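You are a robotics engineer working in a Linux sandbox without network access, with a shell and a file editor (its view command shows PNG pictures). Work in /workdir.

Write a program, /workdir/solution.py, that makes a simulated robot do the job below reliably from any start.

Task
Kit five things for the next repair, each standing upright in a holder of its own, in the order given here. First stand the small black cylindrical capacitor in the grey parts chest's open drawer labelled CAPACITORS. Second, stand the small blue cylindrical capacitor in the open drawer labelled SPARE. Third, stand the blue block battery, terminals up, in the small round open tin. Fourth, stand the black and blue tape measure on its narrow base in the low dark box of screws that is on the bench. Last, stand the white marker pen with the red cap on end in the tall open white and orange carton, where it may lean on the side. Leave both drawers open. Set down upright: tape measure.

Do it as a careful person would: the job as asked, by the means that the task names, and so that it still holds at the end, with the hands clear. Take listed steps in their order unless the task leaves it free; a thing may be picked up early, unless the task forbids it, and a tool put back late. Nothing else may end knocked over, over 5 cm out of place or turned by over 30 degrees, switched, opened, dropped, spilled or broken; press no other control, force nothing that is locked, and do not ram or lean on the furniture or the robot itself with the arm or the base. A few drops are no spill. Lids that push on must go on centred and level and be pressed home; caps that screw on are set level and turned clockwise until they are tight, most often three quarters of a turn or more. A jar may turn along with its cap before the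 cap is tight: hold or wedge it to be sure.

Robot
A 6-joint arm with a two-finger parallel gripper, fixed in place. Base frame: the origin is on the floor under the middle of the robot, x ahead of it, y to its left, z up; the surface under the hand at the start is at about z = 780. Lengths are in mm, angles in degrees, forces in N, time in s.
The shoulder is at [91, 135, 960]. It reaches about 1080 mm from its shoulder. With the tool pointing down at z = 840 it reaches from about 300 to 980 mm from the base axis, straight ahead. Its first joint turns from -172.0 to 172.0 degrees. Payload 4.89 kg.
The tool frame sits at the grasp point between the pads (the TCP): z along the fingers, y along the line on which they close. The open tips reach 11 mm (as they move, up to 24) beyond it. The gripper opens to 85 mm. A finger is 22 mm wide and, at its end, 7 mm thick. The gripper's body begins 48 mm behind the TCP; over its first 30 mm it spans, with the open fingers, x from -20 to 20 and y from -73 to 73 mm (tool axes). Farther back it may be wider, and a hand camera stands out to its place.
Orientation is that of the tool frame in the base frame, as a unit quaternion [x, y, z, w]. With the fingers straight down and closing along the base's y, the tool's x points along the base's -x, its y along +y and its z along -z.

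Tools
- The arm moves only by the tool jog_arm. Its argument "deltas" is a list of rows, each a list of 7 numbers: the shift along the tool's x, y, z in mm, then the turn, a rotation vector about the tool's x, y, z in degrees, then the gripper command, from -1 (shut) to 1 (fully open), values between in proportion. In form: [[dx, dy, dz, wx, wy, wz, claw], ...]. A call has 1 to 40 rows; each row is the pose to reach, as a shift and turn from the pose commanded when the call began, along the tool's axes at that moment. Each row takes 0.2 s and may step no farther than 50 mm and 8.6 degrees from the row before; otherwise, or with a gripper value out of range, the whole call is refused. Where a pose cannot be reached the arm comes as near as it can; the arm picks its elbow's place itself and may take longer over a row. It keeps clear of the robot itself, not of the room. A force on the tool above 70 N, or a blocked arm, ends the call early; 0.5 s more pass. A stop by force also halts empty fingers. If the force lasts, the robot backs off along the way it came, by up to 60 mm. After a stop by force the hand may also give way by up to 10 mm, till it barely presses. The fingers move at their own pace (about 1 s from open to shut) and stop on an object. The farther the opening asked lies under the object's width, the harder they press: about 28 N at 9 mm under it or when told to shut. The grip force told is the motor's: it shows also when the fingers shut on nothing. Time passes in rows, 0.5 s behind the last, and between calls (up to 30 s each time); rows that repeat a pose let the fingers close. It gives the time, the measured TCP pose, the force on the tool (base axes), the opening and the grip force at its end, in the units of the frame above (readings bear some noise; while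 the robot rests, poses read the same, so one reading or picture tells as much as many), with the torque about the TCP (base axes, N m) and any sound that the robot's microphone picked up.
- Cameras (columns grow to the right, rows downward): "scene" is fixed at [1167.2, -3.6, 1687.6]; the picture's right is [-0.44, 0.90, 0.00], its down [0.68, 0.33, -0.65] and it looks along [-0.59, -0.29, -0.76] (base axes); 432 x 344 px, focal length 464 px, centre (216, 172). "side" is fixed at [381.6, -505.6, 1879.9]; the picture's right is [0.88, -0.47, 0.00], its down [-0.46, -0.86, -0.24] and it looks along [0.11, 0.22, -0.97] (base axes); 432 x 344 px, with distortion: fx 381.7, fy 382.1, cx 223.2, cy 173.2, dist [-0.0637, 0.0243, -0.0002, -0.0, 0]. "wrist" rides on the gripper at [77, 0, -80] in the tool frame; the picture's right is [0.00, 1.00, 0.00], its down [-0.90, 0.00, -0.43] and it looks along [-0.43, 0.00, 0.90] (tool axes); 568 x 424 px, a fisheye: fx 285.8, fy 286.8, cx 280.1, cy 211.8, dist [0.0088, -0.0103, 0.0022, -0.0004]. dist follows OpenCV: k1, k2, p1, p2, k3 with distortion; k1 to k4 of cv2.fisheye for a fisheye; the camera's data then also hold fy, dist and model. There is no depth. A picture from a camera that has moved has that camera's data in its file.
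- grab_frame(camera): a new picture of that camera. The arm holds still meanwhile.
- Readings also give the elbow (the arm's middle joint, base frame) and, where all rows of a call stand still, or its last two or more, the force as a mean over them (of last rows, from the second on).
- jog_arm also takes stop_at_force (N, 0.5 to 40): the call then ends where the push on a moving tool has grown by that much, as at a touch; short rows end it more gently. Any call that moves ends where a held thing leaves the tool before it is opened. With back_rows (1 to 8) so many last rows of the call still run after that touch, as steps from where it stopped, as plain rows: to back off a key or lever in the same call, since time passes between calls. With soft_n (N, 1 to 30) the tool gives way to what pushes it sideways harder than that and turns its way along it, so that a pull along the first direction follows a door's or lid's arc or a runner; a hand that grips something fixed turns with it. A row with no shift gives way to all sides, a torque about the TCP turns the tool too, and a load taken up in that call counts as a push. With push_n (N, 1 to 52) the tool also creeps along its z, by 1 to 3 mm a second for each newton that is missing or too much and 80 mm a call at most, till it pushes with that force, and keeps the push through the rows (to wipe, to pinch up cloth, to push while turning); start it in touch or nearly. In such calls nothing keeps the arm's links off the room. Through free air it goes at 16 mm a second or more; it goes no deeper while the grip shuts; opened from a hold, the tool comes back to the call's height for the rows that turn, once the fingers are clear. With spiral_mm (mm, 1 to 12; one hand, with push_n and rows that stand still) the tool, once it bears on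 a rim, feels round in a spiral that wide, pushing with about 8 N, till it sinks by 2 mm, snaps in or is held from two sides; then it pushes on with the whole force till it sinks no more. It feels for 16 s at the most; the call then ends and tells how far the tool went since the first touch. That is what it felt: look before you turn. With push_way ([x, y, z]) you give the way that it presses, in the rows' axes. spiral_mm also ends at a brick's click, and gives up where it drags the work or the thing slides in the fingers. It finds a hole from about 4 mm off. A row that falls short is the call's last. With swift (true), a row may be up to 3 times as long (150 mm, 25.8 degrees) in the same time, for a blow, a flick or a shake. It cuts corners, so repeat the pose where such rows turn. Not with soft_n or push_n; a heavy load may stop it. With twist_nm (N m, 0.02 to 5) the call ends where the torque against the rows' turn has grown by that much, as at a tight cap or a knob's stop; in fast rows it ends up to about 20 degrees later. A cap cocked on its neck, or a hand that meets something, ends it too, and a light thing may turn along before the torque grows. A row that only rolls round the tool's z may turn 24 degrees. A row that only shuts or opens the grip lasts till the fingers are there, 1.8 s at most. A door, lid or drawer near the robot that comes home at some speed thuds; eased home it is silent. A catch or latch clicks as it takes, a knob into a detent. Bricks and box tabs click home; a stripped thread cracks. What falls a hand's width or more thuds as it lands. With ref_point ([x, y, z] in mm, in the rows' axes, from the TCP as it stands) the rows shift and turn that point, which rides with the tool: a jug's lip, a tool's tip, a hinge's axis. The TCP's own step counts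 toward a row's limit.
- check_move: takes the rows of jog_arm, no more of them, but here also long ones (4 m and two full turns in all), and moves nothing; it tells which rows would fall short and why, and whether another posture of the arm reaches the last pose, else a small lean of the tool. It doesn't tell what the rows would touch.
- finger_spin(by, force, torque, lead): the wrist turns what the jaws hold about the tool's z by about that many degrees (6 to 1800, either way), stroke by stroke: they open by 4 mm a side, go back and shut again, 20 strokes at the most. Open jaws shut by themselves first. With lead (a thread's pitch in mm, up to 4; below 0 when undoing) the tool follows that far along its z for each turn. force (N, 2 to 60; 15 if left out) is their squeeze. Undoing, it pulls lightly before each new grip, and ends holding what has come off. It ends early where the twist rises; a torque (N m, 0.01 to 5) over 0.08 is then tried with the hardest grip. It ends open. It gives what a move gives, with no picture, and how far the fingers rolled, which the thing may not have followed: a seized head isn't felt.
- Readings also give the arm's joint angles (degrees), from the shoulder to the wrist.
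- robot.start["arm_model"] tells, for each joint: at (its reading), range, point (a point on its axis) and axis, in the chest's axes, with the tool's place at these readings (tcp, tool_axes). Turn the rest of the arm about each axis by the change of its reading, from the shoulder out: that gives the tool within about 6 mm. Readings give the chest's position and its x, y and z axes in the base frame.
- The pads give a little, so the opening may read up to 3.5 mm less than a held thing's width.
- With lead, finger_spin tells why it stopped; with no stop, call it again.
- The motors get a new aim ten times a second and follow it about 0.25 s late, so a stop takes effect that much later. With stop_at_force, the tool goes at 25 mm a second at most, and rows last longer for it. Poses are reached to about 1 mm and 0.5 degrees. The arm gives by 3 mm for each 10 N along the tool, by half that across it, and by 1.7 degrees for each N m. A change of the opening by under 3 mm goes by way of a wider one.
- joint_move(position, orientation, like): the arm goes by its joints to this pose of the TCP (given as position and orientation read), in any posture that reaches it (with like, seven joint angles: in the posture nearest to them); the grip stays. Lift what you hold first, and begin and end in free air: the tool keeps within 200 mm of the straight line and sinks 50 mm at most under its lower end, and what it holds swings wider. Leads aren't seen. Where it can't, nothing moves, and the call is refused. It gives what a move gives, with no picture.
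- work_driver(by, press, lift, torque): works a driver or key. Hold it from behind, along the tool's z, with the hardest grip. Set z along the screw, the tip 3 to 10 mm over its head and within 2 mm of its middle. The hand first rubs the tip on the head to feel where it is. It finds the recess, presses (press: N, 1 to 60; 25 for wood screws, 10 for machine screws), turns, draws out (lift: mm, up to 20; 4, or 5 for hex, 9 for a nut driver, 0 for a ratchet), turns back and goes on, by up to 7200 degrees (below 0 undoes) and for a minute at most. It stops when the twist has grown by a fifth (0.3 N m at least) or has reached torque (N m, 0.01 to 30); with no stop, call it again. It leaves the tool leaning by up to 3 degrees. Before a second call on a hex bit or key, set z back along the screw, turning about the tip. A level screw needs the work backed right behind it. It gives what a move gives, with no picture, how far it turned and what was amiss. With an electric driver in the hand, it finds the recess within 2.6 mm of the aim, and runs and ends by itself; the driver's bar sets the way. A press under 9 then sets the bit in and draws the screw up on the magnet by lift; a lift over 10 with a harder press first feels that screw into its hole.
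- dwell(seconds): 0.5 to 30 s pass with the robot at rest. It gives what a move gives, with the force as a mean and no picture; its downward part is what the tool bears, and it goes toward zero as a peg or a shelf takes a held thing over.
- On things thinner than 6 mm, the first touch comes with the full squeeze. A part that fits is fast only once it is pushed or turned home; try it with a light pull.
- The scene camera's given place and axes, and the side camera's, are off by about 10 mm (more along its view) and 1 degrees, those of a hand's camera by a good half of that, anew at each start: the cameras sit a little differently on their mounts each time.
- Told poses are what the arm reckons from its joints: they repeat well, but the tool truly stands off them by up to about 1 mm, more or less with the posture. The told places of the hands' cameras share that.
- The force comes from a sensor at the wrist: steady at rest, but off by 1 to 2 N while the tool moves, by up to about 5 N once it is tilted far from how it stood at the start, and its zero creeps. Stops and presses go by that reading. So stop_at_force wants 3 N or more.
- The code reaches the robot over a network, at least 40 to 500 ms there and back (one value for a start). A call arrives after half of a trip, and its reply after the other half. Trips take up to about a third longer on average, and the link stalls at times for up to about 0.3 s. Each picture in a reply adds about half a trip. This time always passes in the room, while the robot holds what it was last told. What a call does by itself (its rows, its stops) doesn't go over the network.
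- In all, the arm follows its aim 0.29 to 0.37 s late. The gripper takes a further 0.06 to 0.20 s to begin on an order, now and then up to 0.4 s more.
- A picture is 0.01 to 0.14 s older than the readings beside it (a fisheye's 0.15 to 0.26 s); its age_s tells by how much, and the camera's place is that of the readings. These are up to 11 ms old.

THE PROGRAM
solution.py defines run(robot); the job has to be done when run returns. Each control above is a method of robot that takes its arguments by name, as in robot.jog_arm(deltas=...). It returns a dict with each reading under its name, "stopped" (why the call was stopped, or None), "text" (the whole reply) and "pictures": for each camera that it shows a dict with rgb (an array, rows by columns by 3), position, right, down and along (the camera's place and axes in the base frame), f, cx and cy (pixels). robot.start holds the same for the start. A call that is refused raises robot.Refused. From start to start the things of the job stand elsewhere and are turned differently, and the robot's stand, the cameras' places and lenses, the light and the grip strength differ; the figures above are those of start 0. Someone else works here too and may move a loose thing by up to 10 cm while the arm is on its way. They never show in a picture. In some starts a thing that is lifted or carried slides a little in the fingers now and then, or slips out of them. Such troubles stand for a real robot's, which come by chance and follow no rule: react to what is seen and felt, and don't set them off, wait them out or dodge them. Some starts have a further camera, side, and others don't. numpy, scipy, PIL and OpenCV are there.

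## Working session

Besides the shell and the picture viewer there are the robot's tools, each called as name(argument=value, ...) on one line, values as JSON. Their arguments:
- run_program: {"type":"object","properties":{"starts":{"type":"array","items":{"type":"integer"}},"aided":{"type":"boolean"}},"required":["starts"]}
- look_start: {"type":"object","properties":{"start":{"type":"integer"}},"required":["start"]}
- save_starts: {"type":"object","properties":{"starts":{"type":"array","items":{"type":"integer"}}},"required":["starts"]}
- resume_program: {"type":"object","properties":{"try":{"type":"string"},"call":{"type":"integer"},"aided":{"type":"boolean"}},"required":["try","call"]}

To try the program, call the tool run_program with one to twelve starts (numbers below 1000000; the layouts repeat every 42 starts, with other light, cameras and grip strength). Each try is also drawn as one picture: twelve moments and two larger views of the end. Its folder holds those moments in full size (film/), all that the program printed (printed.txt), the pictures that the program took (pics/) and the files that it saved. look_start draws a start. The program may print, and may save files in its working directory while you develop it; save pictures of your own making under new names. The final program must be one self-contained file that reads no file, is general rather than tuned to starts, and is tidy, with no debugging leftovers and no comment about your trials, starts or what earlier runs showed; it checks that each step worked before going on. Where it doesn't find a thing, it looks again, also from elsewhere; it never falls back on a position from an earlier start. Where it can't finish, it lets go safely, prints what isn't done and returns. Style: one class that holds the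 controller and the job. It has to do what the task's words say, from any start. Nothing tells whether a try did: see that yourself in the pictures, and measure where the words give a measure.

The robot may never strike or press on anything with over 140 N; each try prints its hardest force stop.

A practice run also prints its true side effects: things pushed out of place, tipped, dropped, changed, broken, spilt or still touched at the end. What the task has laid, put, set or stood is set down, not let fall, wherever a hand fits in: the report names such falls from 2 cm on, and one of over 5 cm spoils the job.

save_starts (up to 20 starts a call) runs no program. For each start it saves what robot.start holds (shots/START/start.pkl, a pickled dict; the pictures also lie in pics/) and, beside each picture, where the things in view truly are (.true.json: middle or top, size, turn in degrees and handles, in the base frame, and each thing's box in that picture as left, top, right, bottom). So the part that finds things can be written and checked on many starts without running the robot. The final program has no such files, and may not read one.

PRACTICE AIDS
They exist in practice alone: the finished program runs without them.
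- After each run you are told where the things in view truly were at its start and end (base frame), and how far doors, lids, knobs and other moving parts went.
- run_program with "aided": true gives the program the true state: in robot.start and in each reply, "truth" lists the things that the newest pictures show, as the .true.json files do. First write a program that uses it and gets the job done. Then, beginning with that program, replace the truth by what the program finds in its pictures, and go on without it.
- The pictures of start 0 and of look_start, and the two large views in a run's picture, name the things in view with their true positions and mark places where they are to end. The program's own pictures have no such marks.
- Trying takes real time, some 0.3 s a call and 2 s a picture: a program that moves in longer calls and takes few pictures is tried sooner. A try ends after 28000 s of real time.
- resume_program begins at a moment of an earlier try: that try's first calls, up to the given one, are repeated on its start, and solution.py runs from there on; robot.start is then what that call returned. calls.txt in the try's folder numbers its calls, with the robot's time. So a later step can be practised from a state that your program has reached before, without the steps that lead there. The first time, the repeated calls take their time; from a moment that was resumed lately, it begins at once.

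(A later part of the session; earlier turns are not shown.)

```bash
cd /workdir && ls && wc -l src/core.py && cat build.sh && sed -n 1,330p src/core.py
```

```text
__pycache__
brief.sh
build.sh
cal.pkl
cal0.py
cal3.pkl
crop.py
data.py
data2.py
e1.py
e2.py
e3.py
e4.py
e5.py
ed.py
geo.py
lay.py
mont.py
moved.py
ov.py
pics
runs
shots
show.sh
sim.py
slides.py
solution.py
src
start0
sum.sh
t1.py
t10.py
t11.py
t12.py
t13.py
t14.py
t15.py
t16.py
t17.py
t18.py
t19.py
t2.py
t20.py
t21.pkl
t21.py
t22.py
t23.py
t24.py
t25.py
t26.py
t3.py
t4.py
t5.py
t6.py
t7.py
t8.py
t9.py
tab.py
v
1149 src/core.py
#!/bin/bash
# ./build.sh [python config line]  -> development build;  ./build.sh final -> the program alone
cd /workdir
if [ "$1" = final ]; then cp src/core.py solution.py; else cat src/core.py src/tail.py | sed "s/^#CONFIG/$1/" > solution.py; fi
python3 -m py_compile solution.py && wc -l solution.py
"""Kits five things into their holders, guided by the wrist camera and the force sensor.

Lengths are in mm and angles in degrees, in the base frame.
A pose of the hand is [x, y, z, yaw, tilt, roll]: at tilt 0 the fingers point down and the
camera looks along the heading yaw; a positive tilt swings the fingers toward that heading.
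A place of a thing is [x, y, z, yaw]: the middle of its underside and the heading of its length.
The heading of a lying thing points from its foot to its top.
"""
import math
from types import SimpleNamespace as Record

import cv2
import numpy as np
from scipy.spatial.transform import Rotation

STEPS = (('black capacitor', 'CAPACITORS'), ('blue capacitor', 'SPARE'), ('battery', 'tin'),
         ('tape measure', 'screw box'), ('marker', 'carton'))
BENCH = 780.0
STRIP = 350.0
DRAWER_FLOOR = 121.0
DRAWER_RIM = 161.0
# How far someone else may move a loose thing.
STRAY = 100.0
# How far a thing can slide down in the fingers and still be held.
SLIDE = 28.0
UP = np.array([0.0, 0.0, 1.0])

# Survey stations: depth from the bench's edge, height, turn from facing the bench, tilt, roll.
STATIONS = ((170, 280, 25, -10, 0), (60, 260, -30, 0, 0), (230, 260, 0, -25, 0), (100, 280, 0, 10, 18),
            (230, 270, 40, -25, 0), (80, 280, -40, -10, -15), (200, 260, 0, -20, 0))
BACK_STATIONS = ((400, 270, 0, 10, 0), (430, 270, 0, 5, 0), (440, 380, 0, 28, 0))
# How high over an upright thing's foot the fingertips go, so that they fit its holder.
GRIP_HEIGHT = {'black capacitor': 5, 'blue capacitor': 5, 'battery': 30, 'tape measure': 41}
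# How far the hand eases up and the fingers open to let go, so that they do not wedge in a narrow holder.
RELEASE = {'battery': (0, 4.5), 'marker': (4, 3.5)}
# The colour that a thing shows over its holder, and the least share of its outline that it fills.
TELLTALE = {'battery': ('blue', 0.3), 'tape measure': ('blue', 0.03), 'marker': ('red', 0.06)}


class Kitter:
    """The controller and the job. InterruptedError means 'look and try again', RuntimeError 'give up'."""

    def __init__(self, robot):
        self.robot = robot
        self.reading = robot.start
        self.pose = np.zeros(6)
        self.pose = self.measured()
        self.home = self.pose.copy()
        self.grip = 85.0
        self.load = None
        self.mount = np.zeros(6)
        self.bench = None
        self.first = Record(views=[], things=[])
        self.things = {}
        self.shapes = self.catalogue()
        self.arm = self.build(robot.start['arm_model'], robot.start['chest position'])

    # Geometry

    @staticmethod
    def heading(yaw):
        return np.array([math.cos(math.radians(yaw)), math.sin(math.radians(yaw)), 0.0])

    @staticmethod
    def wrap(angle, period=360.0):
        return (angle + period / 2) % period - period / 2

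    @staticmethod
    def axes(pose):
        return Rotation.from_euler('ZYX', [pose[3], 180 - pose[4], pose[5]], degrees=True).as_matrix()

    def frame(self, place):
        return np.array([self.heading(place[3]), self.heading(place[3] + 90), UP])

    def world(self, points, place):
        return np.asarray(points, float) @ self.frame(place) + place[:3]

    def local(self, points, place):
        return (points - place[:3]) @ self.frame(place).T

    @staticmethod
    def block(length, width, *heights):
        return np.array([(i * length / 2, j * width / 2, z) for i in (-1, 1) for j in (-1, 1) for z in heights])

    def rod(self, radius, *heights):
        return np.array([radius * self.heading(a) + z * UP for a in range(0, 360, 15) for z in heights])

    def catalogue(self):
        """The shape of each thing in each way that it can rest.

        parts: convex outlines that are darker or redder than what lies round them; levels: heights of their edges;
        size: length, width and height; period: the turn after which it looks the same (0 if round);
        dark, blue, red: the range of the first part's mean colour; white: a part that is white;
        slack: how far a true edge may lie from the outline.
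        """
        def shape(parts, levels, size, period, dark=(0, 1), blue=(0, 1), red=(0, 0.2), white=None):
            return Record(parts=parts, levels=levels, size=np.array(size, float), period=period, white=white,
                          tones=np.array([dark, blue, red]), cue='red' if red[0] else 'dark',
                          slack=0.7 + min(max(size), 100) / 90)

        def laid(points, middle, lift):
            return points[:, [2, 1, 0]] + [-middle, 0, lift]

        block, rod = self.block, self.rod
        can, cell = rod(8, 0, 25.3), block(25.5, 17, 0, 44.5)
        arch = [(34.6 * math.cos(a), 33 + 33.3 * math.sin(a)) for a in np.linspace(0, math.pi, 13)]
        case = np.vstack([[(x, y, z) for x, z in [(-34.6, 0), (34.6, 0)] + arch for y in (-15, 15)],
                          rod(26.5, -18.6, 18.6)[:, [0, 2, 1]] + 33 * UP])
        shapes = {name: {'up': shape([can], (0, 25.3), (16, 16, 36), 0, (0.38, 1), blue),
                         'side': shape([laid(can, 12.6, 8)], (8,), (25, 16, 16), 180, (0.45, 1), blue)}
                  for name, blue in (('black capacitor', (0, 0.04)), ('blue capacitor', (0.08, 0.6)))}
        blue = (0.3, 1)
        shapes['battery'] = {
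            'up': shape([cell], (0, 44.5), (26, 17.5, 48), 180, blue=blue),
            'edge': shape([laid(cell, 22.3, 12.8)], (0, 25.5), (45, 17.5, 26), 180, blue=blue),
            'side': shape([laid(cell[:, [1, 0, 2]], 22.3, 8.5)], (0, 17), (45, 26, 17.5), 180, blue=blue)}
        shapes['tape measure'] = {
            'up': shape([case], (0, 33, 50), (72, 32, 67), 180, (0.5, 1), (0.05, 0.5)),
            'side': shape([laid(case[:, [1, 0, 2]], 33.2, 16)], (1, 31), (67, 70, 32), 360, (0.4, 1), (0.05, 0.6))}
        shapes['marker'] = {
            'side': shape([laid(rod(8.3, 22, 66), 0, 9), laid(rod(7.4, -67, -61.6), 0, 9)], (9,),
                          (135, 18, 18), 360, red=(0.55, 1), white=laid(rod(8, -60, 18), 0, 9)),
            'up': shape([block(44, 44, 120, 136)], (), (18, 18, 135), 0)}
        shapes['tin'] = {'up': shape([rod(23.6, 0, 37.7)], (0, 37.7), (48, 48, 38), 0, (0.58, 1), (0, 0.05))}
        shapes['screw box'] = {'up': shape([np.vstack([block(106, 62, 0, 28), block(98, 54, 54)])], (0, 28, 54),
                                           (112, 72, 54), 180, (0.5, 1))}
        shapes['carton'] = {'up': shape([block(49, 49, 119)], (119,), (62, 62, 120), 90, (0.45, 1), (0, 0.05))}
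        for name, height in (('tin', 51), ('screw box', 70), ('carton', 138)):
            empty = shapes[name]['up']
            shapes[name]['filled'] = shape(empty.parts, empty.levels, (*empty.size[:2], height), empty.period,
                                           (0.25, 1), red=(0, 0.7))
        shapes['chest'] = {'up': shape([block(160, 291, 166)], (166,), (160, 291, 166), 180, (0.45, 1), (0.04, 0.6))}
        shapes['knob'] = {'up': shape([laid(rod(6.4, 0, 6.4), 3.2, 134)], (134,), (7, 13, 141), 0, (0.4, 1))}
        return shapes

    def thing(self, name, rest, place):
        shape = self.shapes[name][rest]
        return Record(name=name, rest=rest, place=np.array(place, float), shape=shape, size=shape.size,
                      round=shape.period == 0, missed=False, found=-math.inf, steady=0, unclear=False)

    @staticmethod
    def fixture(place, size):
        return Record(place=np.array(place, float), size=np.array(size, float), round=False, shape=None, missed=False)

    def beside(self, thing, points):
        """How far the points lie from a thing's footprint, below zero within it."""
        corner = thing.size[0] / 2 if thing.round else 0
        beyond = np.abs(self.local(points, thing.place)[..., :2]) - thing.size[:2] / 2 + corner
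        return np.linalg.norm(np.maximum(beyond, 0), axis=-1) + np.minimum(beyond.max(-1), 0) - corner

    # The arm

    def build(self, model, chest):
        """The arm's measures: upper arm, forearm and wrist link swing in an upright plane, set off to one side."""
        turning = np.any(model['axis'], axis=1)
        at, limits, point, axis = (np.array(model[key], float)[turning] for key in ('at', 'range', 'point', 'axis'))
        tool = (model['tcp'] - point[4]) @ axis[5]
        joints = self.local(np.vstack([point[1:4], model['tcp'] - tool * axis[5]]), np.r_[point[0], at[0]])
        return Record(base=point[0] + chest, tool=tool, offset=joints[3, 1], limits=limits + [10, -8],
                      lengths=np.linalg.norm(np.diff(joints[:, ::2], axis=0), axis=1))

    def measured(self):
        upright = Rotation.from_matrix(self.axes([0, 0, 0, self.pose[3], 0, 0]))
        turn = (upright.inv() * Rotation.from_quat(self.reading['orientation'])).as_euler('ZYX', degrees=True)
        return np.array([*self.reading['position'], self.pose[3] - turn[0], -turn[1], turn[2]])

    def rows(self, poses):
        back = self.axes(self.pose).T
        return [[*map(float, back @ (pose[:3] - self.pose[:3])),
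                 *map(float, Rotation.from_matrix(back @ self.axes(pose)).as_rotvec(degrees=True)),
                 float(self.grip / 42.5 - 1)] for pose in poses]

    def send(self, poses, **limits):
        """Runs through the poses and tells whether the hand got there."""
        for first in range(0, len(poses), 40):
            part = poses[first:first + 40]
            self.reading = self.robot.jog_arm(deltas=self.rows(part), **limits)
            self.pose = np.array(part[-1], float)
            error = self.measured() - self.pose
            short = bool(self.reading['stopped']) or np.linalg.norm(error[:3]) > 6
            self.pose += error * (1 if short else 0.5)
            if self.load:
                self.check_load()
            if short:
                return False
        return True

    def check_load(self):
        load = self.load
        if self.reading['opening'] < load.width - 6 or 'left the tool' in (self.reading['stopped'] or ''):
            self.load = None
            load.thing.place[:2] = (self.pose[:3] + self.axes(self.pose) @ load.cloud.mean(0))[:2]
            raise InterruptedError(f'the {load.thing.name} slipped out of the fingers')

    def eased(self, goals, pace=1.0):
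        """The rows' poses for straight legs through the goals, each begun and ended gently, and a rest."""
        poses = [self.pose]
        for goal in goals:
            start = poses[-1]
            way = np.array(goal, float) - start
            rows = max(np.linalg.norm(way[:3]) / 45 / pace, np.linalg.norm(way[3:]) / 7.5)
            steps = np.ones(1) if rows < 0.3 else np.r_[0.3, 0.7, np.ones(max(math.ceil(rows) - 2, 0)), 0.7, 0.3]
            poses += [start + share * way for share in np.cumsum(steps) / steps.sum()]
        return poses[1:] + poses[-1:] * 2

    def move(self, *goals, pace=1.0):
        if not self.send(self.eased(goals, pace)):
            raise InterruptedError('the arm did not get there')

    def creep(self, z, step=5.0, force=6.0):
        """Goes slowly up or down to a height and tells whether it met something on the way."""
        count = max(1, math.ceil(abs(z - self.pose[2]) / step))
        heights = np.linspace(self.pose[2], z, count + 1)[1:]
        return not self.send([self.at_height(self.pose, h) for h in heights], stop_at_force=force)

    def set_grip(self, opening):
        self.grip = min(opening, 85.0)
        self.send([self.pose] * 3)

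    @staticmethod
    def at_height(pose, z):
        return np.r_[pose[:2], z, pose[3:]]

    def bearing(self, point):
        return math.degrees(math.atan2(point[1] - self.arm.base[1], point[0] - self.arm.base[0]))

    def wrist(self, pose):
        """Points along the wrist's links with the hand at a pose, or None where that is out of easy reach."""
        arm, (upper, fore, link) = self.arm, self.arm.lengths
        centre = pose[:3] - arm.tool * self.axes(pose)[:, 2]
        radius = np.linalg.norm((centre - arm.base)[:2])
        plane = np.r_[arm.base, self.bearing(centre) - math.degrees(math.asin(min(arm.offset / radius, 1)))]
        turn = Rotation.from_matrix(self.frame(plane) @ self.axes(pose) @ self.axes(np.zeros(6)).T)
        pitch, bend, spin = turn.as_euler('YXZ', degrees=True)
        joint = self.local(centre, plane) - link * self.heading(-pitch)[[0, 2, 1]]
        cosine = (joint[0] ** 2 + joint[2] ** 2 - upper ** 2 - fore ** 2) / (2 * upper * fore)
        elbow = math.acos(np.clip(cosine, -1, 1))
        lean = math.atan2(joint[0], joint[2]) - math.atan2(fore * math.sin(elbow), upper + fore * math.cos(elbow))
        angles = np.array([plane[3], math.degrees(lean), math.degrees(elbow), math.degrees(lean + elbow) - pitch,
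                           90 - bend, plane[3] - pose[3] + self.wrap(pose[3] - plane[3] - spin)])
        if radius < arm.offset + 20 or np.any((angles < arm.limits[:, 0]) | (angles > arm.limits[:, 1])):
            return None
        inner, outer = self.world([joint * [1, 0, 1], joint], plane)
        return np.vstack([np.linspace(inner, outer, 4), np.linspace(outer, centre, 3)])

    def reaches(self, pose):
        return self.wrist(pose) is not None

    # Room for the hand

    @staticmethod
    def tip(opening):
        """How far the fingertips stand beyond the TCP."""
        return math.sqrt(57.5 ** 2 - (opening / 2 - 5.7) ** 2) - 33

    def hand(self, opening):
        """Points on the fingers, the gripper's body and the camera, in the tool frame."""
        inner, tip = opening / 2, self.tip(opening)
        outer, back = 62 + opening / 12, -63 - opening / 3.5
        finger = [(11, inner, tip), (11, inner + 7.5, tip), (11, inner + 18, tip - 24), (14, inner + 31, tip - 47),
                  (20, outer, back), (20, outer, back - 10)]
        points = [(i * x, j * y, z) for a, b in zip(finger, finger[1:]) for x, y, z in np.linspace(a, b, 4)
                  for i in (-1, 0, 1) for j in (-1, 1)]
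        points += [(x, y, -60) for x in (-20, 0, 20) for y in range(-30, 31, 15)]
        points += [42 * self.heading(a) + z * UP for a in range(0, 360, 30) for z in range(-85, -290, -20)]
        points += [(x, y, z) for x in (-56, -38) for y in (-18, 0, 18) for z in (-58, -85, -112)]
        points += [(x, y, z) for x in (58, 80, 104) for y in (-18, 0, 18) for z in (-68, -90, -115)]
        return np.array(points, float)

    def burden(self):
        """Points on the hand and on what it holds."""
        return np.vstack([self.hand(self.load.width), self.load.cloud]) if self.load else self.hand(self.grip)

    def obstacles(self, skip=()):
        return [thing for thing in self.things.values()
                if not any(thing is other for other in skip) and not (self.load and thing is self.load.thing)]

    def gap(self, points, skip=()):
        return min((np.maximum(self.beside(thing, points), points[:, 2] - thing.place[2] - thing.size[2]).min()
                    for thing in self.obstacles(skip)), default=99.0)

    def clear_height(self, start, goal):
        """The lowest height of the TCP at which hand and load pass over everything on a leg.

        Loose things get room to have strayed, except where the hand is down beside them already.
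        """
        way, cloud = goal - start, self.burden()
        count = 2 + int(np.linalg.norm(way[:2]) / 20 + np.linalg.norm(way[3:]) / 10)
        points = np.vstack([cloud @ self.axes(pose).T + [*pose[:2], 0] for pose in np.linspace(start, goal, count)])
        now = cloud @ self.axes(self.pose).T + self.pose[:3]
        least = np.full(len(points), BENCH + (SLIDE + 3 if self.load else 145))
        for thing in self.obstacles():
            distance, top = self.beside(thing, points), thing.place[2] + thing.size[2]
            least = np.maximum(least, (top + (SLIDE + 4 if self.load else 20)) * (distance < 15))
            if thing.shape:
                margin = self.beside(thing, now[now[:, 2] < top]).min(initial=STRAY + 10) - 5
                least = np.maximum(least, (top + 10) * (distance < margin))
        return (least - points[:, 2]).max()

    def above(self, pose):
        return self.at_height(pose, max(pose[2], self.clear_height(pose, pose)))

    def route(self, *goals):
        """Poses that lead over all things from here through the goals, each stretch no higher than it needs."""
        stops = [self.pose]
        for goal in goals:
            stops += list(np.linspace(stops[-1], goal, 2 + int(np.linalg.norm((goal - stops[-1])[:2]) / 160))[1:])
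        heights = [self.clear_height(start, end) for start, end in zip(stops, stops[1:])]
        return list(map(self.at_height, stops, np.maximum(heights[:1] + heights, heights + heights[-1:])))

    def reachable(self, poses):
        between = [pose for a, b in zip(poses, poses[1:]) for pose in np.linspace(a, b, 4)[1:]]
        return all(self.reaches(pose) for pose in poses[:1] + between)

    def path(self, goal):
        """Poses that lead over all things straight to a pose, or to above it where that lies lower."""
        z = self.clear_height(self.pose, goal)
        return [self.at_height(self.pose, z)] * int(z > self.pose[2]) + [self.at_height(goal, max(z, goal[2]))]

    def travel(self, goal):
        self.move(*self.path(goal))

    def peer(self, poses):
        """Goes to the first of some viewpoints that lies within reach, and tells whether it did."""
        for pose in poses:
            path = self.path(pose)
            if self.reaches(path[-1]):
                return self.send(self.eased(path))
        return False
```

```bash
cd /workdir && sed -n 330,760p src/core.py
```

```text
    def choose(self, options, opening, skip=(), accept=None, least=1.5):
        """The cheapest option whose pose lies within reach and leaves the least room, or more, round the hand."""
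        for option in options:
            option.gap = self.gap(self.hand(opening(option)) @ self.axes(option.pose).T + option.pose[:3], skip)
        for option in sorted(options, key=lambda option: option.cost - min(option.gap, 12) - 8 * min(option.gap - 3, 0)):
            if (option.gap > least and self.reaches(option.pose) and self.gap(self.wrist(option.pose)) > 65
                    and self.reaches(self.above(option.pose)) and (accept is None or accept(option))):
                return option
        return None

    def yaws(self, point, step, phase=0.0):
        """The headings of the hand, a step apart, that the wrist can take at a point."""
        bearing = self.bearing(point)
        first = bearing - 180 + (phase - bearing + 180) % step
        return np.arange(first, bearing + 150, step)

    def room(self, points):
        """How far points on the bench lie from its edges and from anything on it."""
        cells = (self.local(points, self.bench.place)[..., :2] - self.bench.corner) / 4
        room = self.sample(self.bench.room, cells)
        return np.min([room] + [self.beside(thing, points) for thing in self.obstacles()], axis=0)

    def strip(self, cell):
        """A grid over the front strip of the bench, where the loose things are."""
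        return self.grid(self.bench.place, (STRIP / 2 + 10, self.bench.length / 2), cell)

    def grid(self, place, half, cell):
        x, y = np.meshgrid(*(np.arange(-h, h + cell, cell) for h in half))
        return self.world(np.dstack([x, y, 0 * x]), place)

    # Pictures

    def shoot(self):
        picture = self.robot.grab_frame(camera='wrist')['pictures']['wrist']
        return picture, self.pose.copy(), self.reading['opening']

    def look(self):
        """A new view. Loose things that it should show plainly, but does not, are marked as missed."""
        view = self.view(*self.shoot())
        for thing in self.obstacles():
            if thing.shape and self.reading['time_s'] > thing.found + 90 and self.in_sight(thing, view):
                same = self.thing(thing.name, thing.rest, thing.place)
                self.fit(same, [view], (3, 1))
                thing.missed = self.score(same, [view]) < 0.55
        return view

    def in_sight(self, thing, view):
        line = self.outline(view, self.world(thing.shape.parts[0], thing.place))
        if line is None or len(line.points) < 40 or np.linalg.norm(thing.place[:2] - view.eye[:2]) > 330:
            return False
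        return self.gap(np.linspace(line.points[::4], view.eye, 30)[2:].reshape(-1, 3), [thing]) > 0

    def view(self, picture, pose, opening):
        """A picture with its camera, its colour cues against the bench's white, and a mask of the fingers."""
        left, _, right = np.linalg.svd(np.array([picture['right'], picture['down'], picture['along']]).T)
        told = left @ right
        view = Record(eye=picture['position'] + told @ self.mount[:3],
                      axes=told @ Rotation.from_rotvec(self.mount[3:], degrees=True).as_matrix(),
                      centre=np.array([picture['cx'], picture['cy']]), focal=np.array([picture['f'], picture['fy']]),
                      lens=[*picture['dist'][::-1], 1], grey=cv2.cvtColor(picture['rgb'], cv2.COLOR_RGB2GRAY))
        rgb = cv2.GaussianBlur(picture['rgb'].astype(np.float32), (0, 0), 0.6)
        least = rgb.min(2)
        low, high = np.percentile(least, [80, 97])
        red, green, blue = (rgb / rgb[(least >= low) & (least <= high)].mean(0)).transpose(2, 0, 1)
        view.ink = np.clip(1 - np.minimum(red, np.minimum(green, blue)), 0, 1)
        view.blue = np.clip(2.5 * (blue - red) / (blue + red + 0.15), 0, 1)
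        view.red = np.clip(2 * (red - green) / (red + green + 0.15), 0, 1)
        view.dark = np.clip(view.ink - view.red, 0, 1)
        rows, columns = np.indices(least.shape)
        view.seen = np.float32(np.hypot(columns - picture['cx'], rows - picture['cy']) < 1.04 * picture['f'])
        inner, tip = opening / 2, self.tip(opening)
        limbs = ([(13, inner - 1.5, tip + 2), (13, inner + 9, tip + 2), (15, inner - 1.5, tip - 50),
                  (16, inner + 33, tip - 48)],
                 [(18, inner + 8, tip - 36), (18, inner + 36, tip - 44), (22, 68, -75), (22, 0, -60)])
        hidden = [np.array([(i * x, side * y, z) for x, y, z in limb for i in (-1, 1)])
                  for limb in limbs for side in (-1, 1)]
        for corners in hidden + ([self.load.cloud] if self.load else []):
            points = np.linspace(corners[:, None], corners[None], 4).reshape(-1, 3) @ self.axes(pose).T + pose[:3]
            cv2.fillConvexPoly(view.seen, cv2.convexHull(np.int32(self.project(view, points))), 0)
        return view

    @staticmethod
    def project(view, points):
        ray = (points - view.eye) @ view.axes
        radius = np.hypot(ray[..., 0], ray[..., 1]) + 1e-9
        angle = np.arctan2(radius, ray[..., 2])
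        scale = angle * np.polyval(view.lens, angle ** 2) / radius
        return view.centre + view.focal * ray[..., :2] * scale[..., None]

    @staticmethod
    def rays(view, pixels):
        flat = (pixels - view.centre) / view.focal
        angle = radius = np.linalg.norm(flat, axis=1, keepdims=True) + 1e-9
        for _ in range(6):
            angle = radius / np.polyval(view.lens, angle ** 2)
        return np.hstack([flat / radius * np.sin(angle), np.cos(angle)])

    @staticmethod
    def sample(image, pixels):
        where = np.float32(pixels).reshape(-1, pixels.shape[-2], 2)
        return cv2.remap(image, where, None, cv2.INTER_LINEAR).reshape(pixels.shape[:-1])

    def least_ink(self, views, points):
        """The least ink that any view shows at the points; 1 where none sees them."""
        ink = np.ones(points.shape[:-1], np.float32)
        for view in views:
            pixels = self.project(view, points)
            ink = np.minimum(ink, np.where(self.sample(view.seen, pixels) > 0.99, self.sample(view.ink, pixels), 1))
        return ink

    def calibrate(self, views):
        """Finds how the camera sits on its mount, so that the rays to matching features meet."""
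        sift, matcher, features = cv2.SIFT_create(contrastThreshold=0.02), cv2.BFMatcher(), []
        for view in views:
            keys, codes = sift.detectAndCompute(view.grey, cv2.erode(np.uint8(view.seen), np.ones((25, 25), np.uint8)))
            features.append((self.rays(view, np.array([key.pt for key in keys])), codes))
        pairs = [(i, j, features[i][0][best.queryIdx], features[j][0][best.trainIdx])
                 for i in range(len(views)) for j in range(i) if np.linalg.norm(views[i].eye - views[j].eye) > 30
                 for best, second in matcher.knnMatch(features[i][1], features[j][1], k=2)
                 if best.distance < 0.75 * second.distance]
        if len(pairs) < 100:
            raise RuntimeError('the pictures have too little in common to set up the camera')
        first, second, rays1, rays2 = map(np.array, zip(*pairs))
        eyes, axes = np.array([view.eye for view in views]), np.array([view.axes for view in views])

        def misses(unknown):
            jitter = unknown[6:].reshape(-1, 6)
            eye = eyes + axes @ unknown[:3] + jitter[:, :3]
            turn = axes @ Rotation.from_rotvec(unknown[3:6] + jitter[:, 3:], degrees=True).as_matrix()
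            base = eye[second] - eye[first]
            ray1, ray2 = np.einsum('nij,nj->ni', turn[first], rays1), np.einsum('nij,nj->ni', turn[second], rays2)
            normal1, normal2 = np.cross(base, ray1), np.cross(base, ray2)
            return views[0].focal[0] * (normal1 * ray2).sum(1) / np.sqrt((normal1 ** 2 + normal2 ** 2).sum(1))

        spread = np.r_[7, 7, 10, [0.7] * 3, np.tile([0.5] * 3 + [0.17] * 3, len(views))]
        unknown = np.zeros(len(spread))
        for scale in (6, 4, 2, 1, 0.6, 0.5, 0.5):
            miss = misses(unknown)
            weight = (np.abs(miss) < 5 * scale) / np.hypot(scale, miss)
            slope = np.array([(misses(unknown + step) - miss) * weight / 1e-3 for step in 1e-3 * np.eye(len(spread))])
            unknown -= np.linalg.solve(slope @ slope.T + np.diag(spread ** -2.0),
                                       slope @ (miss * weight) + unknown / spread ** 2)
        self.mount += unknown[:6]

    # Finding things by their outlines

    def outline(self, view, points):
        """Points round the silhouette of a convex part that the view sees, their pixels and outward normals."""
        ray = (points - view.eye) @ view.axes
        if ray[:, 2].min() < 10:
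            return None
        corners = cv2.convexHull(np.float32(ray[:, :2] / ray[:, 2:]), returnPoints=False).ravel()
        ring = points[np.r_[corners, corners[0]]]
        run = np.r_[0, np.cumsum(np.linalg.norm(np.diff(self.project(view, ring), axis=0), axis=1))]
        stops = (np.arange(48) + 0.5) / 48 * run[-1]
        rim, ahead = (np.stack([np.interp(at, run, column) for column in ring.T], 1) for at in (stops, stops + 0.05))
        pixels = self.project(view, rim)
        along = self.project(view, ahead) - pixels
        normals = along[:, ::-1] * [1, -1] / (np.linalg.norm(along, axis=1, keepdims=True) + 1e-9)
        seen = self.sample(view.seen, pixels) > 0.99
        if seen.sum() < 12:
            return None
        return Record(view=view, points=rim[seen], pixels=pixels[seen], normals=normals[seen], middle=pixels.mean(0))

    def outlines(self, views, parts):
        return [line for view in views for part in parts if (line := self.outline(view, part))]

    def contrast(self, line, cue, reach):
        """The fall of a cue outward across an outline, at half-pixel offsets from it, and its value outside."""
        offsets = np.arange(-reach - 1.5, reach + 1.6, 0.5)[:, None]
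        cut = self.sample(getattr(line.view, cue), line.pixels[:, None] + line.normals[:, None] * offsets)
        outside = (cut[:, 4:-2] + cut[:, 5:-1] + cut[:, 6:]) / 3
        return (cut[:, :-6] + cut[:, 1:-5] + cut[:, 2:-4]) / 3 - outside, outside

    def fit(self, thing, views, spans):
        """Shifts and turns a thing until its outlines lie on the edges in the views."""
        swing = 0 if thing.round else 115 / np.linalg.norm(thing.size[:2])
        reach = 24
        for span in spans:
            lines = self.outlines(views, [self.world(part, thing.place) for part in thing.shape.parts])
            if not lines:
                return
            edges = np.clip(np.vstack([self.contrast(line, thing.shape.cue, reach)[0] for line in lines]), -0.1, 0.4)
            slopes = np.vstack([np.stack([
                ((self.project(line.view, line.points + nudge) - line.pixels) * line.normals).sum(1)
                for nudge in ([1, 0, 0], [0, 1, 0], np.cross(np.radians(UP), line.points - thing.place[:3]))], 1)
                for line in lines])
            steps = np.linspace(-span, span, 9)
            changes = np.array(np.meshgrid(steps, steps, np.unique(steps * swing))).reshape(3, -1)
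            columns = np.clip(2 * (slopes @ changes + reach), 0, 4 * reach)
            where = np.dstack([columns, np.indices(columns.shape)[0]])
            thing.place[[0, 1, 3]] += changes[:, self.sample(edges, where).mean(0).argmax()]

    def mean_inside(self, lines, cue):
        total = count = 0
        for line in lines:
            pixels = line.middle + np.array([0.3, 0.55, 0.8])[:, None, None] * (line.pixels - line.middle)
            seen = self.sample(line.view.seen, pixels) + 1e-3
            total, count = total + (self.sample(getattr(line.view, cue), pixels) * seen).sum(), count + seen.sum()
        return total / count

    def score(self, thing, views):
        """From 0 to 1: the share of a thing's outlines that lies on edges, less for each wrong colour."""
        shape = thing.shape
        main, *others = (self.outlines(views, [self.world(part, thing.place)]) for part in shape.parts)
        if not main:
            return 0.0
        shares = []
        for line in sum(others, main):
            pixel = np.linalg.norm(line.points - line.view.eye, axis=1).mean() / line.view.focal[0]
            fall, outside = self.contrast(line, shape.cue, max(1, round(2 * shape.slack / pixel) / 2))
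            shares += list(np.clip((fall / (0.16 * np.clip(1.1 - outside, 0.45, 1))).max(1), -0.3, 1))
        colour = np.array([self.mean_inside(main, cue) for cue in ('dark', 'blue', 'red')])
        wrong = np.abs(colour - np.clip(colour, *shape.tones.T)).sum()
        if shape.white is not None and (white := self.outlines(views, [self.world(shape.white, thing.place)])):
            wrong += max(self.mean_inside(white, 'ink') - 0.42, 0)
        return max(np.mean(shares), 0) * max(1 - wrong / 0.25, 0)

    def proposals(self, shape, views, points, allowed):
        """The places on a 2 mm grid where edges and colour, seen from above, best match a shape."""
        cue = ('dark', 'blue', 'red')[np.argmax(shape.tones[:, 0] * [1, 2, 2])]
        fields = []
        for level in shape.levels:
            total = np.zeros((4, *points.shape[:2]), np.float32)
            for view in views:
                pixels = self.project(view, points + level * UP)
                down, across = np.gradient(cv2.GaussianBlur(self.sample(getattr(view, shape.cue), pixels), (0, 0), 0.7))
                norm = np.hypot(down, across) + 0.07
                seen = self.sample(view.seen, pixels) > 0.99
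                total += np.array([across / norm, down / norm, self.sample(getattr(view, cue), pixels), seen]) * seen
            fields.append(total[:3] / np.maximum(total[3], 1))
        half = int(np.linalg.norm(shape.size[:2]) / 4) + 3
        best, turns = np.zeros(allowed.shape, np.float32), np.zeros(allowed.shape)
        for turn in range(0, shape.period or 1, 6):
            edge, tones = 0, []
            for level, field in zip(shape.levels, fields):
                for part in shape.parts:
                    section = self.world(part[np.abs(part[:, 2] - level) < 0.5], [0, 0, 0, turn])[:, :2]
                    mask = np.zeros((2 * half + 1,) * 2, np.float32)
                    cv2.fillConvexPoly(mask, cv2.convexHull(np.int32(8 * section + 16 * half)), 1, shift=4)
                    down, across = np.gradient(mask)
                    edge += (cv2.filter2D(field[0], -1, across) + cv2.filter2D(field[1], -1, down)
                             ) / np.hypot(down, across).sum()
                    tones.append(cv2.filter2D(field[2], -1, mask / mask.sum()))
            match = edge * np.minimum(np.mean(tones, axis=0), 0.45) * allowed
            turns[match > best] = turn
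            best = np.maximum(best, match)
        way = points[0, 1] - points[0, 0]
        places = []
        while len(places) < 16 and best.max() > 0:
            cell = np.unravel_index(best.argmax(), best.shape)
            places.append(np.r_[points[cell], math.degrees(math.atan2(way[1], way[0])) + turns[cell]])
            cv2.circle(best, (int(cell[1]), int(cell[0])), max(5, int(shape.size[1] / 10)), 0, -1)
        return places

    def sightings(self, name, rests, views, points, skip=()):
        """Places on a grid, off the known things, where a thing may be, with their scores, the best first."""
        allowed = np.ones(points.shape[:2], bool)
        for other in self.obstacles(skip):
            if other.shape and not other.missed:
                allowed &= (self.beside(other, points) > 3) | (abs(other.place[2] - points[0, 0, 2]) > 20)
        found = []
        for rest in rests:
            for place in self.proposals(self.shapes[name][rest], views, points, allowed):
                thing = self.thing(name, rest, place)
                self.fit(thing, views, (5, 4, 2, 0.6))
                lines = self.outlines(views, [self.world(part, thing.place) for part in thing.shape.parts])
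                seen = sum(len(line.points) for line in lines) / len(thing.shape.parts)
                thing.score = self.score(thing, views) * min(seen / 38, 1)
                found.append(thing)
        return sorted(found, key=lambda thing: -thing.score)

    def around(self, point, radius):
        return self.grid(np.r_[point[:3], self.bench.place[3]], (radius, radius), 2)

    def rests(self, thing):
        """The ways in which a thing may be resting by now."""
        return [rest for rest, shape in self.shapes[thing.name].items()
                if shape.levels and (thing.name in dict(STEPS) or rest == thing.rest)]

    def confirm(self, thing, views):
        """Refines a thing's place in new views, and tells whether it is still there.

        The more often a search has found the thing unmoved, the poorer the match may be.
        """
        same = self.thing(thing.name, thing.rest, thing.place)
        self.fit(same, views, (4, 1.5, 0.5))
        score = self.score(same, views)
        rival = self.best_sighting(thing, views, [self.around(thing.place, 45 if score > 0.7 else STRAY + 10)])
        if score + 0.25 * thing.steady < max(0.45, rival.score - 0.12):
            return False
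        thing.missed = False
        if score > 0.45:
            thing.place = same.place
        return True

    def shows(self, view, points, cue):
        """The share of a convex part's silhouette that has a clear colour."""
        mask = np.zeros_like(view.seen)
        cv2.fillConvexPoly(mask, cv2.convexHull(np.int32(self.project(view, points))), 1)
        mask *= view.seen
        return (mask * (getattr(view, cue) > 0.4)).sum() / (mask.sum() + 1)

    # The survey

    def find_bench(self, views):
        """Finds the straight edge of the white bench top that faces the robot."""
        points = self.grid([550, 0, BENCH, 0], (500, 800), 4)
        white = np.uint8(self.least_ink(views, points) < 0.3)
        white = cv2.morphologyEx(white, cv2.MORPH_OPEN, np.ones((7, 7), np.uint8))
        count, labels = cv2.connectedComponents(white)
        patches = [patch for label in range(1, count) if len(patch := points[labels == label]) > 5000]
        if not patches:
            raise RuntimeError('no bench in sight')
        top = min(patches, key=lambda patch: np.linalg.norm(patch, axis=1).min())

        def edge_length(yaw):
            depth = top @ self.heading(yaw)
            return (depth < depth.min() + 16).sum() * (depth.min() > 150)

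        yaw = max(np.arange(-100, 100, 0.5), key=edge_length)
        depth, along, _ = self.local(top, np.array([0, 0, 0, yaw])).T
        front = depth.min()
        first, last = along.min() - 10, min(along.max() + 10, math.sqrt(950 ** 2 - front ** 2))
        middle = self.world([front + STRIP / 2, (first + last) / 2, BENCH], [0, 0, 0, yaw])
        self.bench = Record(place=np.r_[middle, yaw], length=last - first)

    def station(self, along, depth, height, turn, tilt, roll):
        """A pose over the bench, by the distances from its right end and from its front edge."""
        point = self.world([depth - STRIP / 2, along - self.bench.length / 2, height], self.bench.place)
        return np.r_[point, self.bench.place[3] + turn, tilt, roll]

    def visit(self, alongs, stations):
        """Pictures from those stations that the arm reaches."""
        return [self.shoot() for along, station in zip(alongs, stations) if self.peer([self.station(along, *station)])]

    def sweep(self, shift=0):
        """Pictures of the whole front strip, from many sides."""
        return self.visit(np.linspace(self.bench.length - 280, 110, len(STATIONS)), np.roll(STATIONS, shift, axis=0))

    def survey(self):
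        """Finds the bench, sets up the camera, and finds the drawers, the things and their holders."""
        shots = []
        for bearing in (-60, -25, 10):
            self.travel(np.r_[480 * self.heading(bearing) + (BENCH + 380) * UP, bearing, -15, 0])
            shots.append(self.shoot())
        self.find_bench([self.view(*shot) for shot in shots])
        shots += self.sweep()
        back = self.visit(180 + np.array([-70, 70, 0]), BACK_STATIONS)
        self.calibrate([self.view(*shot) for shot in shots + back])
        front, alongs = [self.view(*shot) for shot in shots], list(np.arange(330, self.bench.length, 150))
        while not self.find_drawers(back := [self.view(*shot) for shot in back]):
            if not alongs:
                raise RuntimeError('the two open drawers were not found')
            back = self.visit(alongs.pop(0) + np.array([-70, 70, 0]), BACK_STATIONS)
        free = np.uint8(self.least_ink(front + back, self.strip(4)) < 0.35)
        self.bench.room = 4 * cv2.distanceTransform(np.pad(free, 1), cv2.DIST_L2, 5)[1:-1, 1:-1]
        self.bench.corner = self.local(self.strip(4)[0, 0], self.bench.place)[:2]
        shifts = [3, 5]
        while missing := self.find_loose(front):
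            if not shifts:
                raise RuntimeError('not found: ' + ', '.join(missing))
            front += [self.view(*shot) for shot in self.sweep(shifts.pop())]
        self.first = Record(views=front + back, things=[self.thing(thing.name, thing.rest, thing.place)
                                                        for thing in self.obstacles() if thing.shape])

    def find_loose(self, views):
        """Finds the loose things, the surest first and the doubtful ones up close, and names those still missing."""
        def search(name):
            return self.sightings(name, ['side' if name == 'marker' else 'up'], views, self.strip(2))

        def apart(thing, others):
            return all(self.beside(other, thing.place[:3]) > 3 and self.beside(thing, other.place[:3]) > 3
                       for other in others if other.shape)

        names = [name for step in STEPS for name in step if name not in self.things]
        for lead in sorted((lead for name in names for lead in search(name)[:1]), key=lambda lead: -lead.score):
            sure = lead.score > 0.85 and apart(lead, self.obstacles())
            tried, best = [], lead if sure else Record(score=0.0)
            for thing in [] if sure else search(lead.name):
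                if best.score < 0.8 and len(tried) < 3 and thing.score > 0.4 and apart(thing, self.obstacles() + tried):
                    tried.append(thing)
                    best = max(best, self.inspect(thing, thing.place, STRAY + 10), key=lambda sighting: sighting.score)
            if best.score > 0.6:
                self.things[best.name] = best
        return [name for name in names if name not in self.things]

    def find_drawers(self, views):
        """Finds the chest's top and the knobs that stand out from it, and reads the labels over them."""
        if not views:
            return False
        inward = self.bench.place[3]
        ahead = np.mean([view.eye for view in views], axis=0) + 330 * self.heading(inward)
        chests = self.sightings('chest', ['up'], views, self.around(np.r_[ahead[:2], BENCH], 260))
        if not chests or chests[0].score < 0.45:
            return False
        chest = chests[0]
        yaw = chest.place[3] = inward + self.wrap(chest.place[3] - inward, 180)
        front = np.r_[self.world([-200, 0, 0], chest.place), yaw]
        knobs = []
        for knob in self.sightings('knob', ['up'], views, self.grid(front, (40, 130), 2)):
            if knob.score > 0.55 and all(np.linalg.norm(knob.place[:2] - other.place[:2]) > 70 for other in knobs):
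                knobs.append(knob)
        if len(knobs) < 2:
            return False
        places = [np.r_[self.world([66, 0, 0], np.r_[knob.place[:3], yaw]), yaw] for knob in knobs[:2]]
        short, long = sorted(places, key=lambda place: self.word_length(views[:2], place))
        self.things['chest'] = self.fixture(chest.place, chest.size)
        for name, place in (('SPARE', short), ('CAPACITORS', long)):
            self.things[name] = self.fixture(place, (140, 88, DRAWER_FLOOR))
            for x, y, length, width in ((-58, 0, 24, 88), (0, -43, 100, 3), (0, 43, 100, 3)):
                wall = np.r_[self.world([x, y, 0], place), yaw]
                self.things[name, 'wall', y] = self.fixture(wall, (length, width, DRAWER_RIM))
        for side in (-1, 1):
            behind = np.r_[self.world([-30, side * 680, 0], chest.place), yaw]
            self.things['back of the bench', side] = self.fixture(behind, (440, 1000, 230))
        return True

    def word_length(self, views, drawer):
        """The length of the word on a drawer's label, as a multiple of its height."""
        view = min(views, key=lambda view: abs(self.local(view.eye, drawer)[1]))
        across, up = np.meshgrid(np.arange(-34, 34, 0.5), np.arange(142, 158, 0.5))
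        label = self.sample(view.ink, self.project(view, self.world(np.dstack([0 * up - 50, across, up]), drawer)))
        strokes = label - cv2.morphologyEx(label, cv2.MORPH_OPEN, np.ones((1, 15), np.uint8))
        moments = cv2.moments(np.float32(strokes > 0.35 * np.percentile(strokes, 99)))
        return math.sqrt(moments['mu20'] / (moments['mu02'] + 1e-9))

    # Looking again

    def look_round(self, point, yaws, back=50):
```

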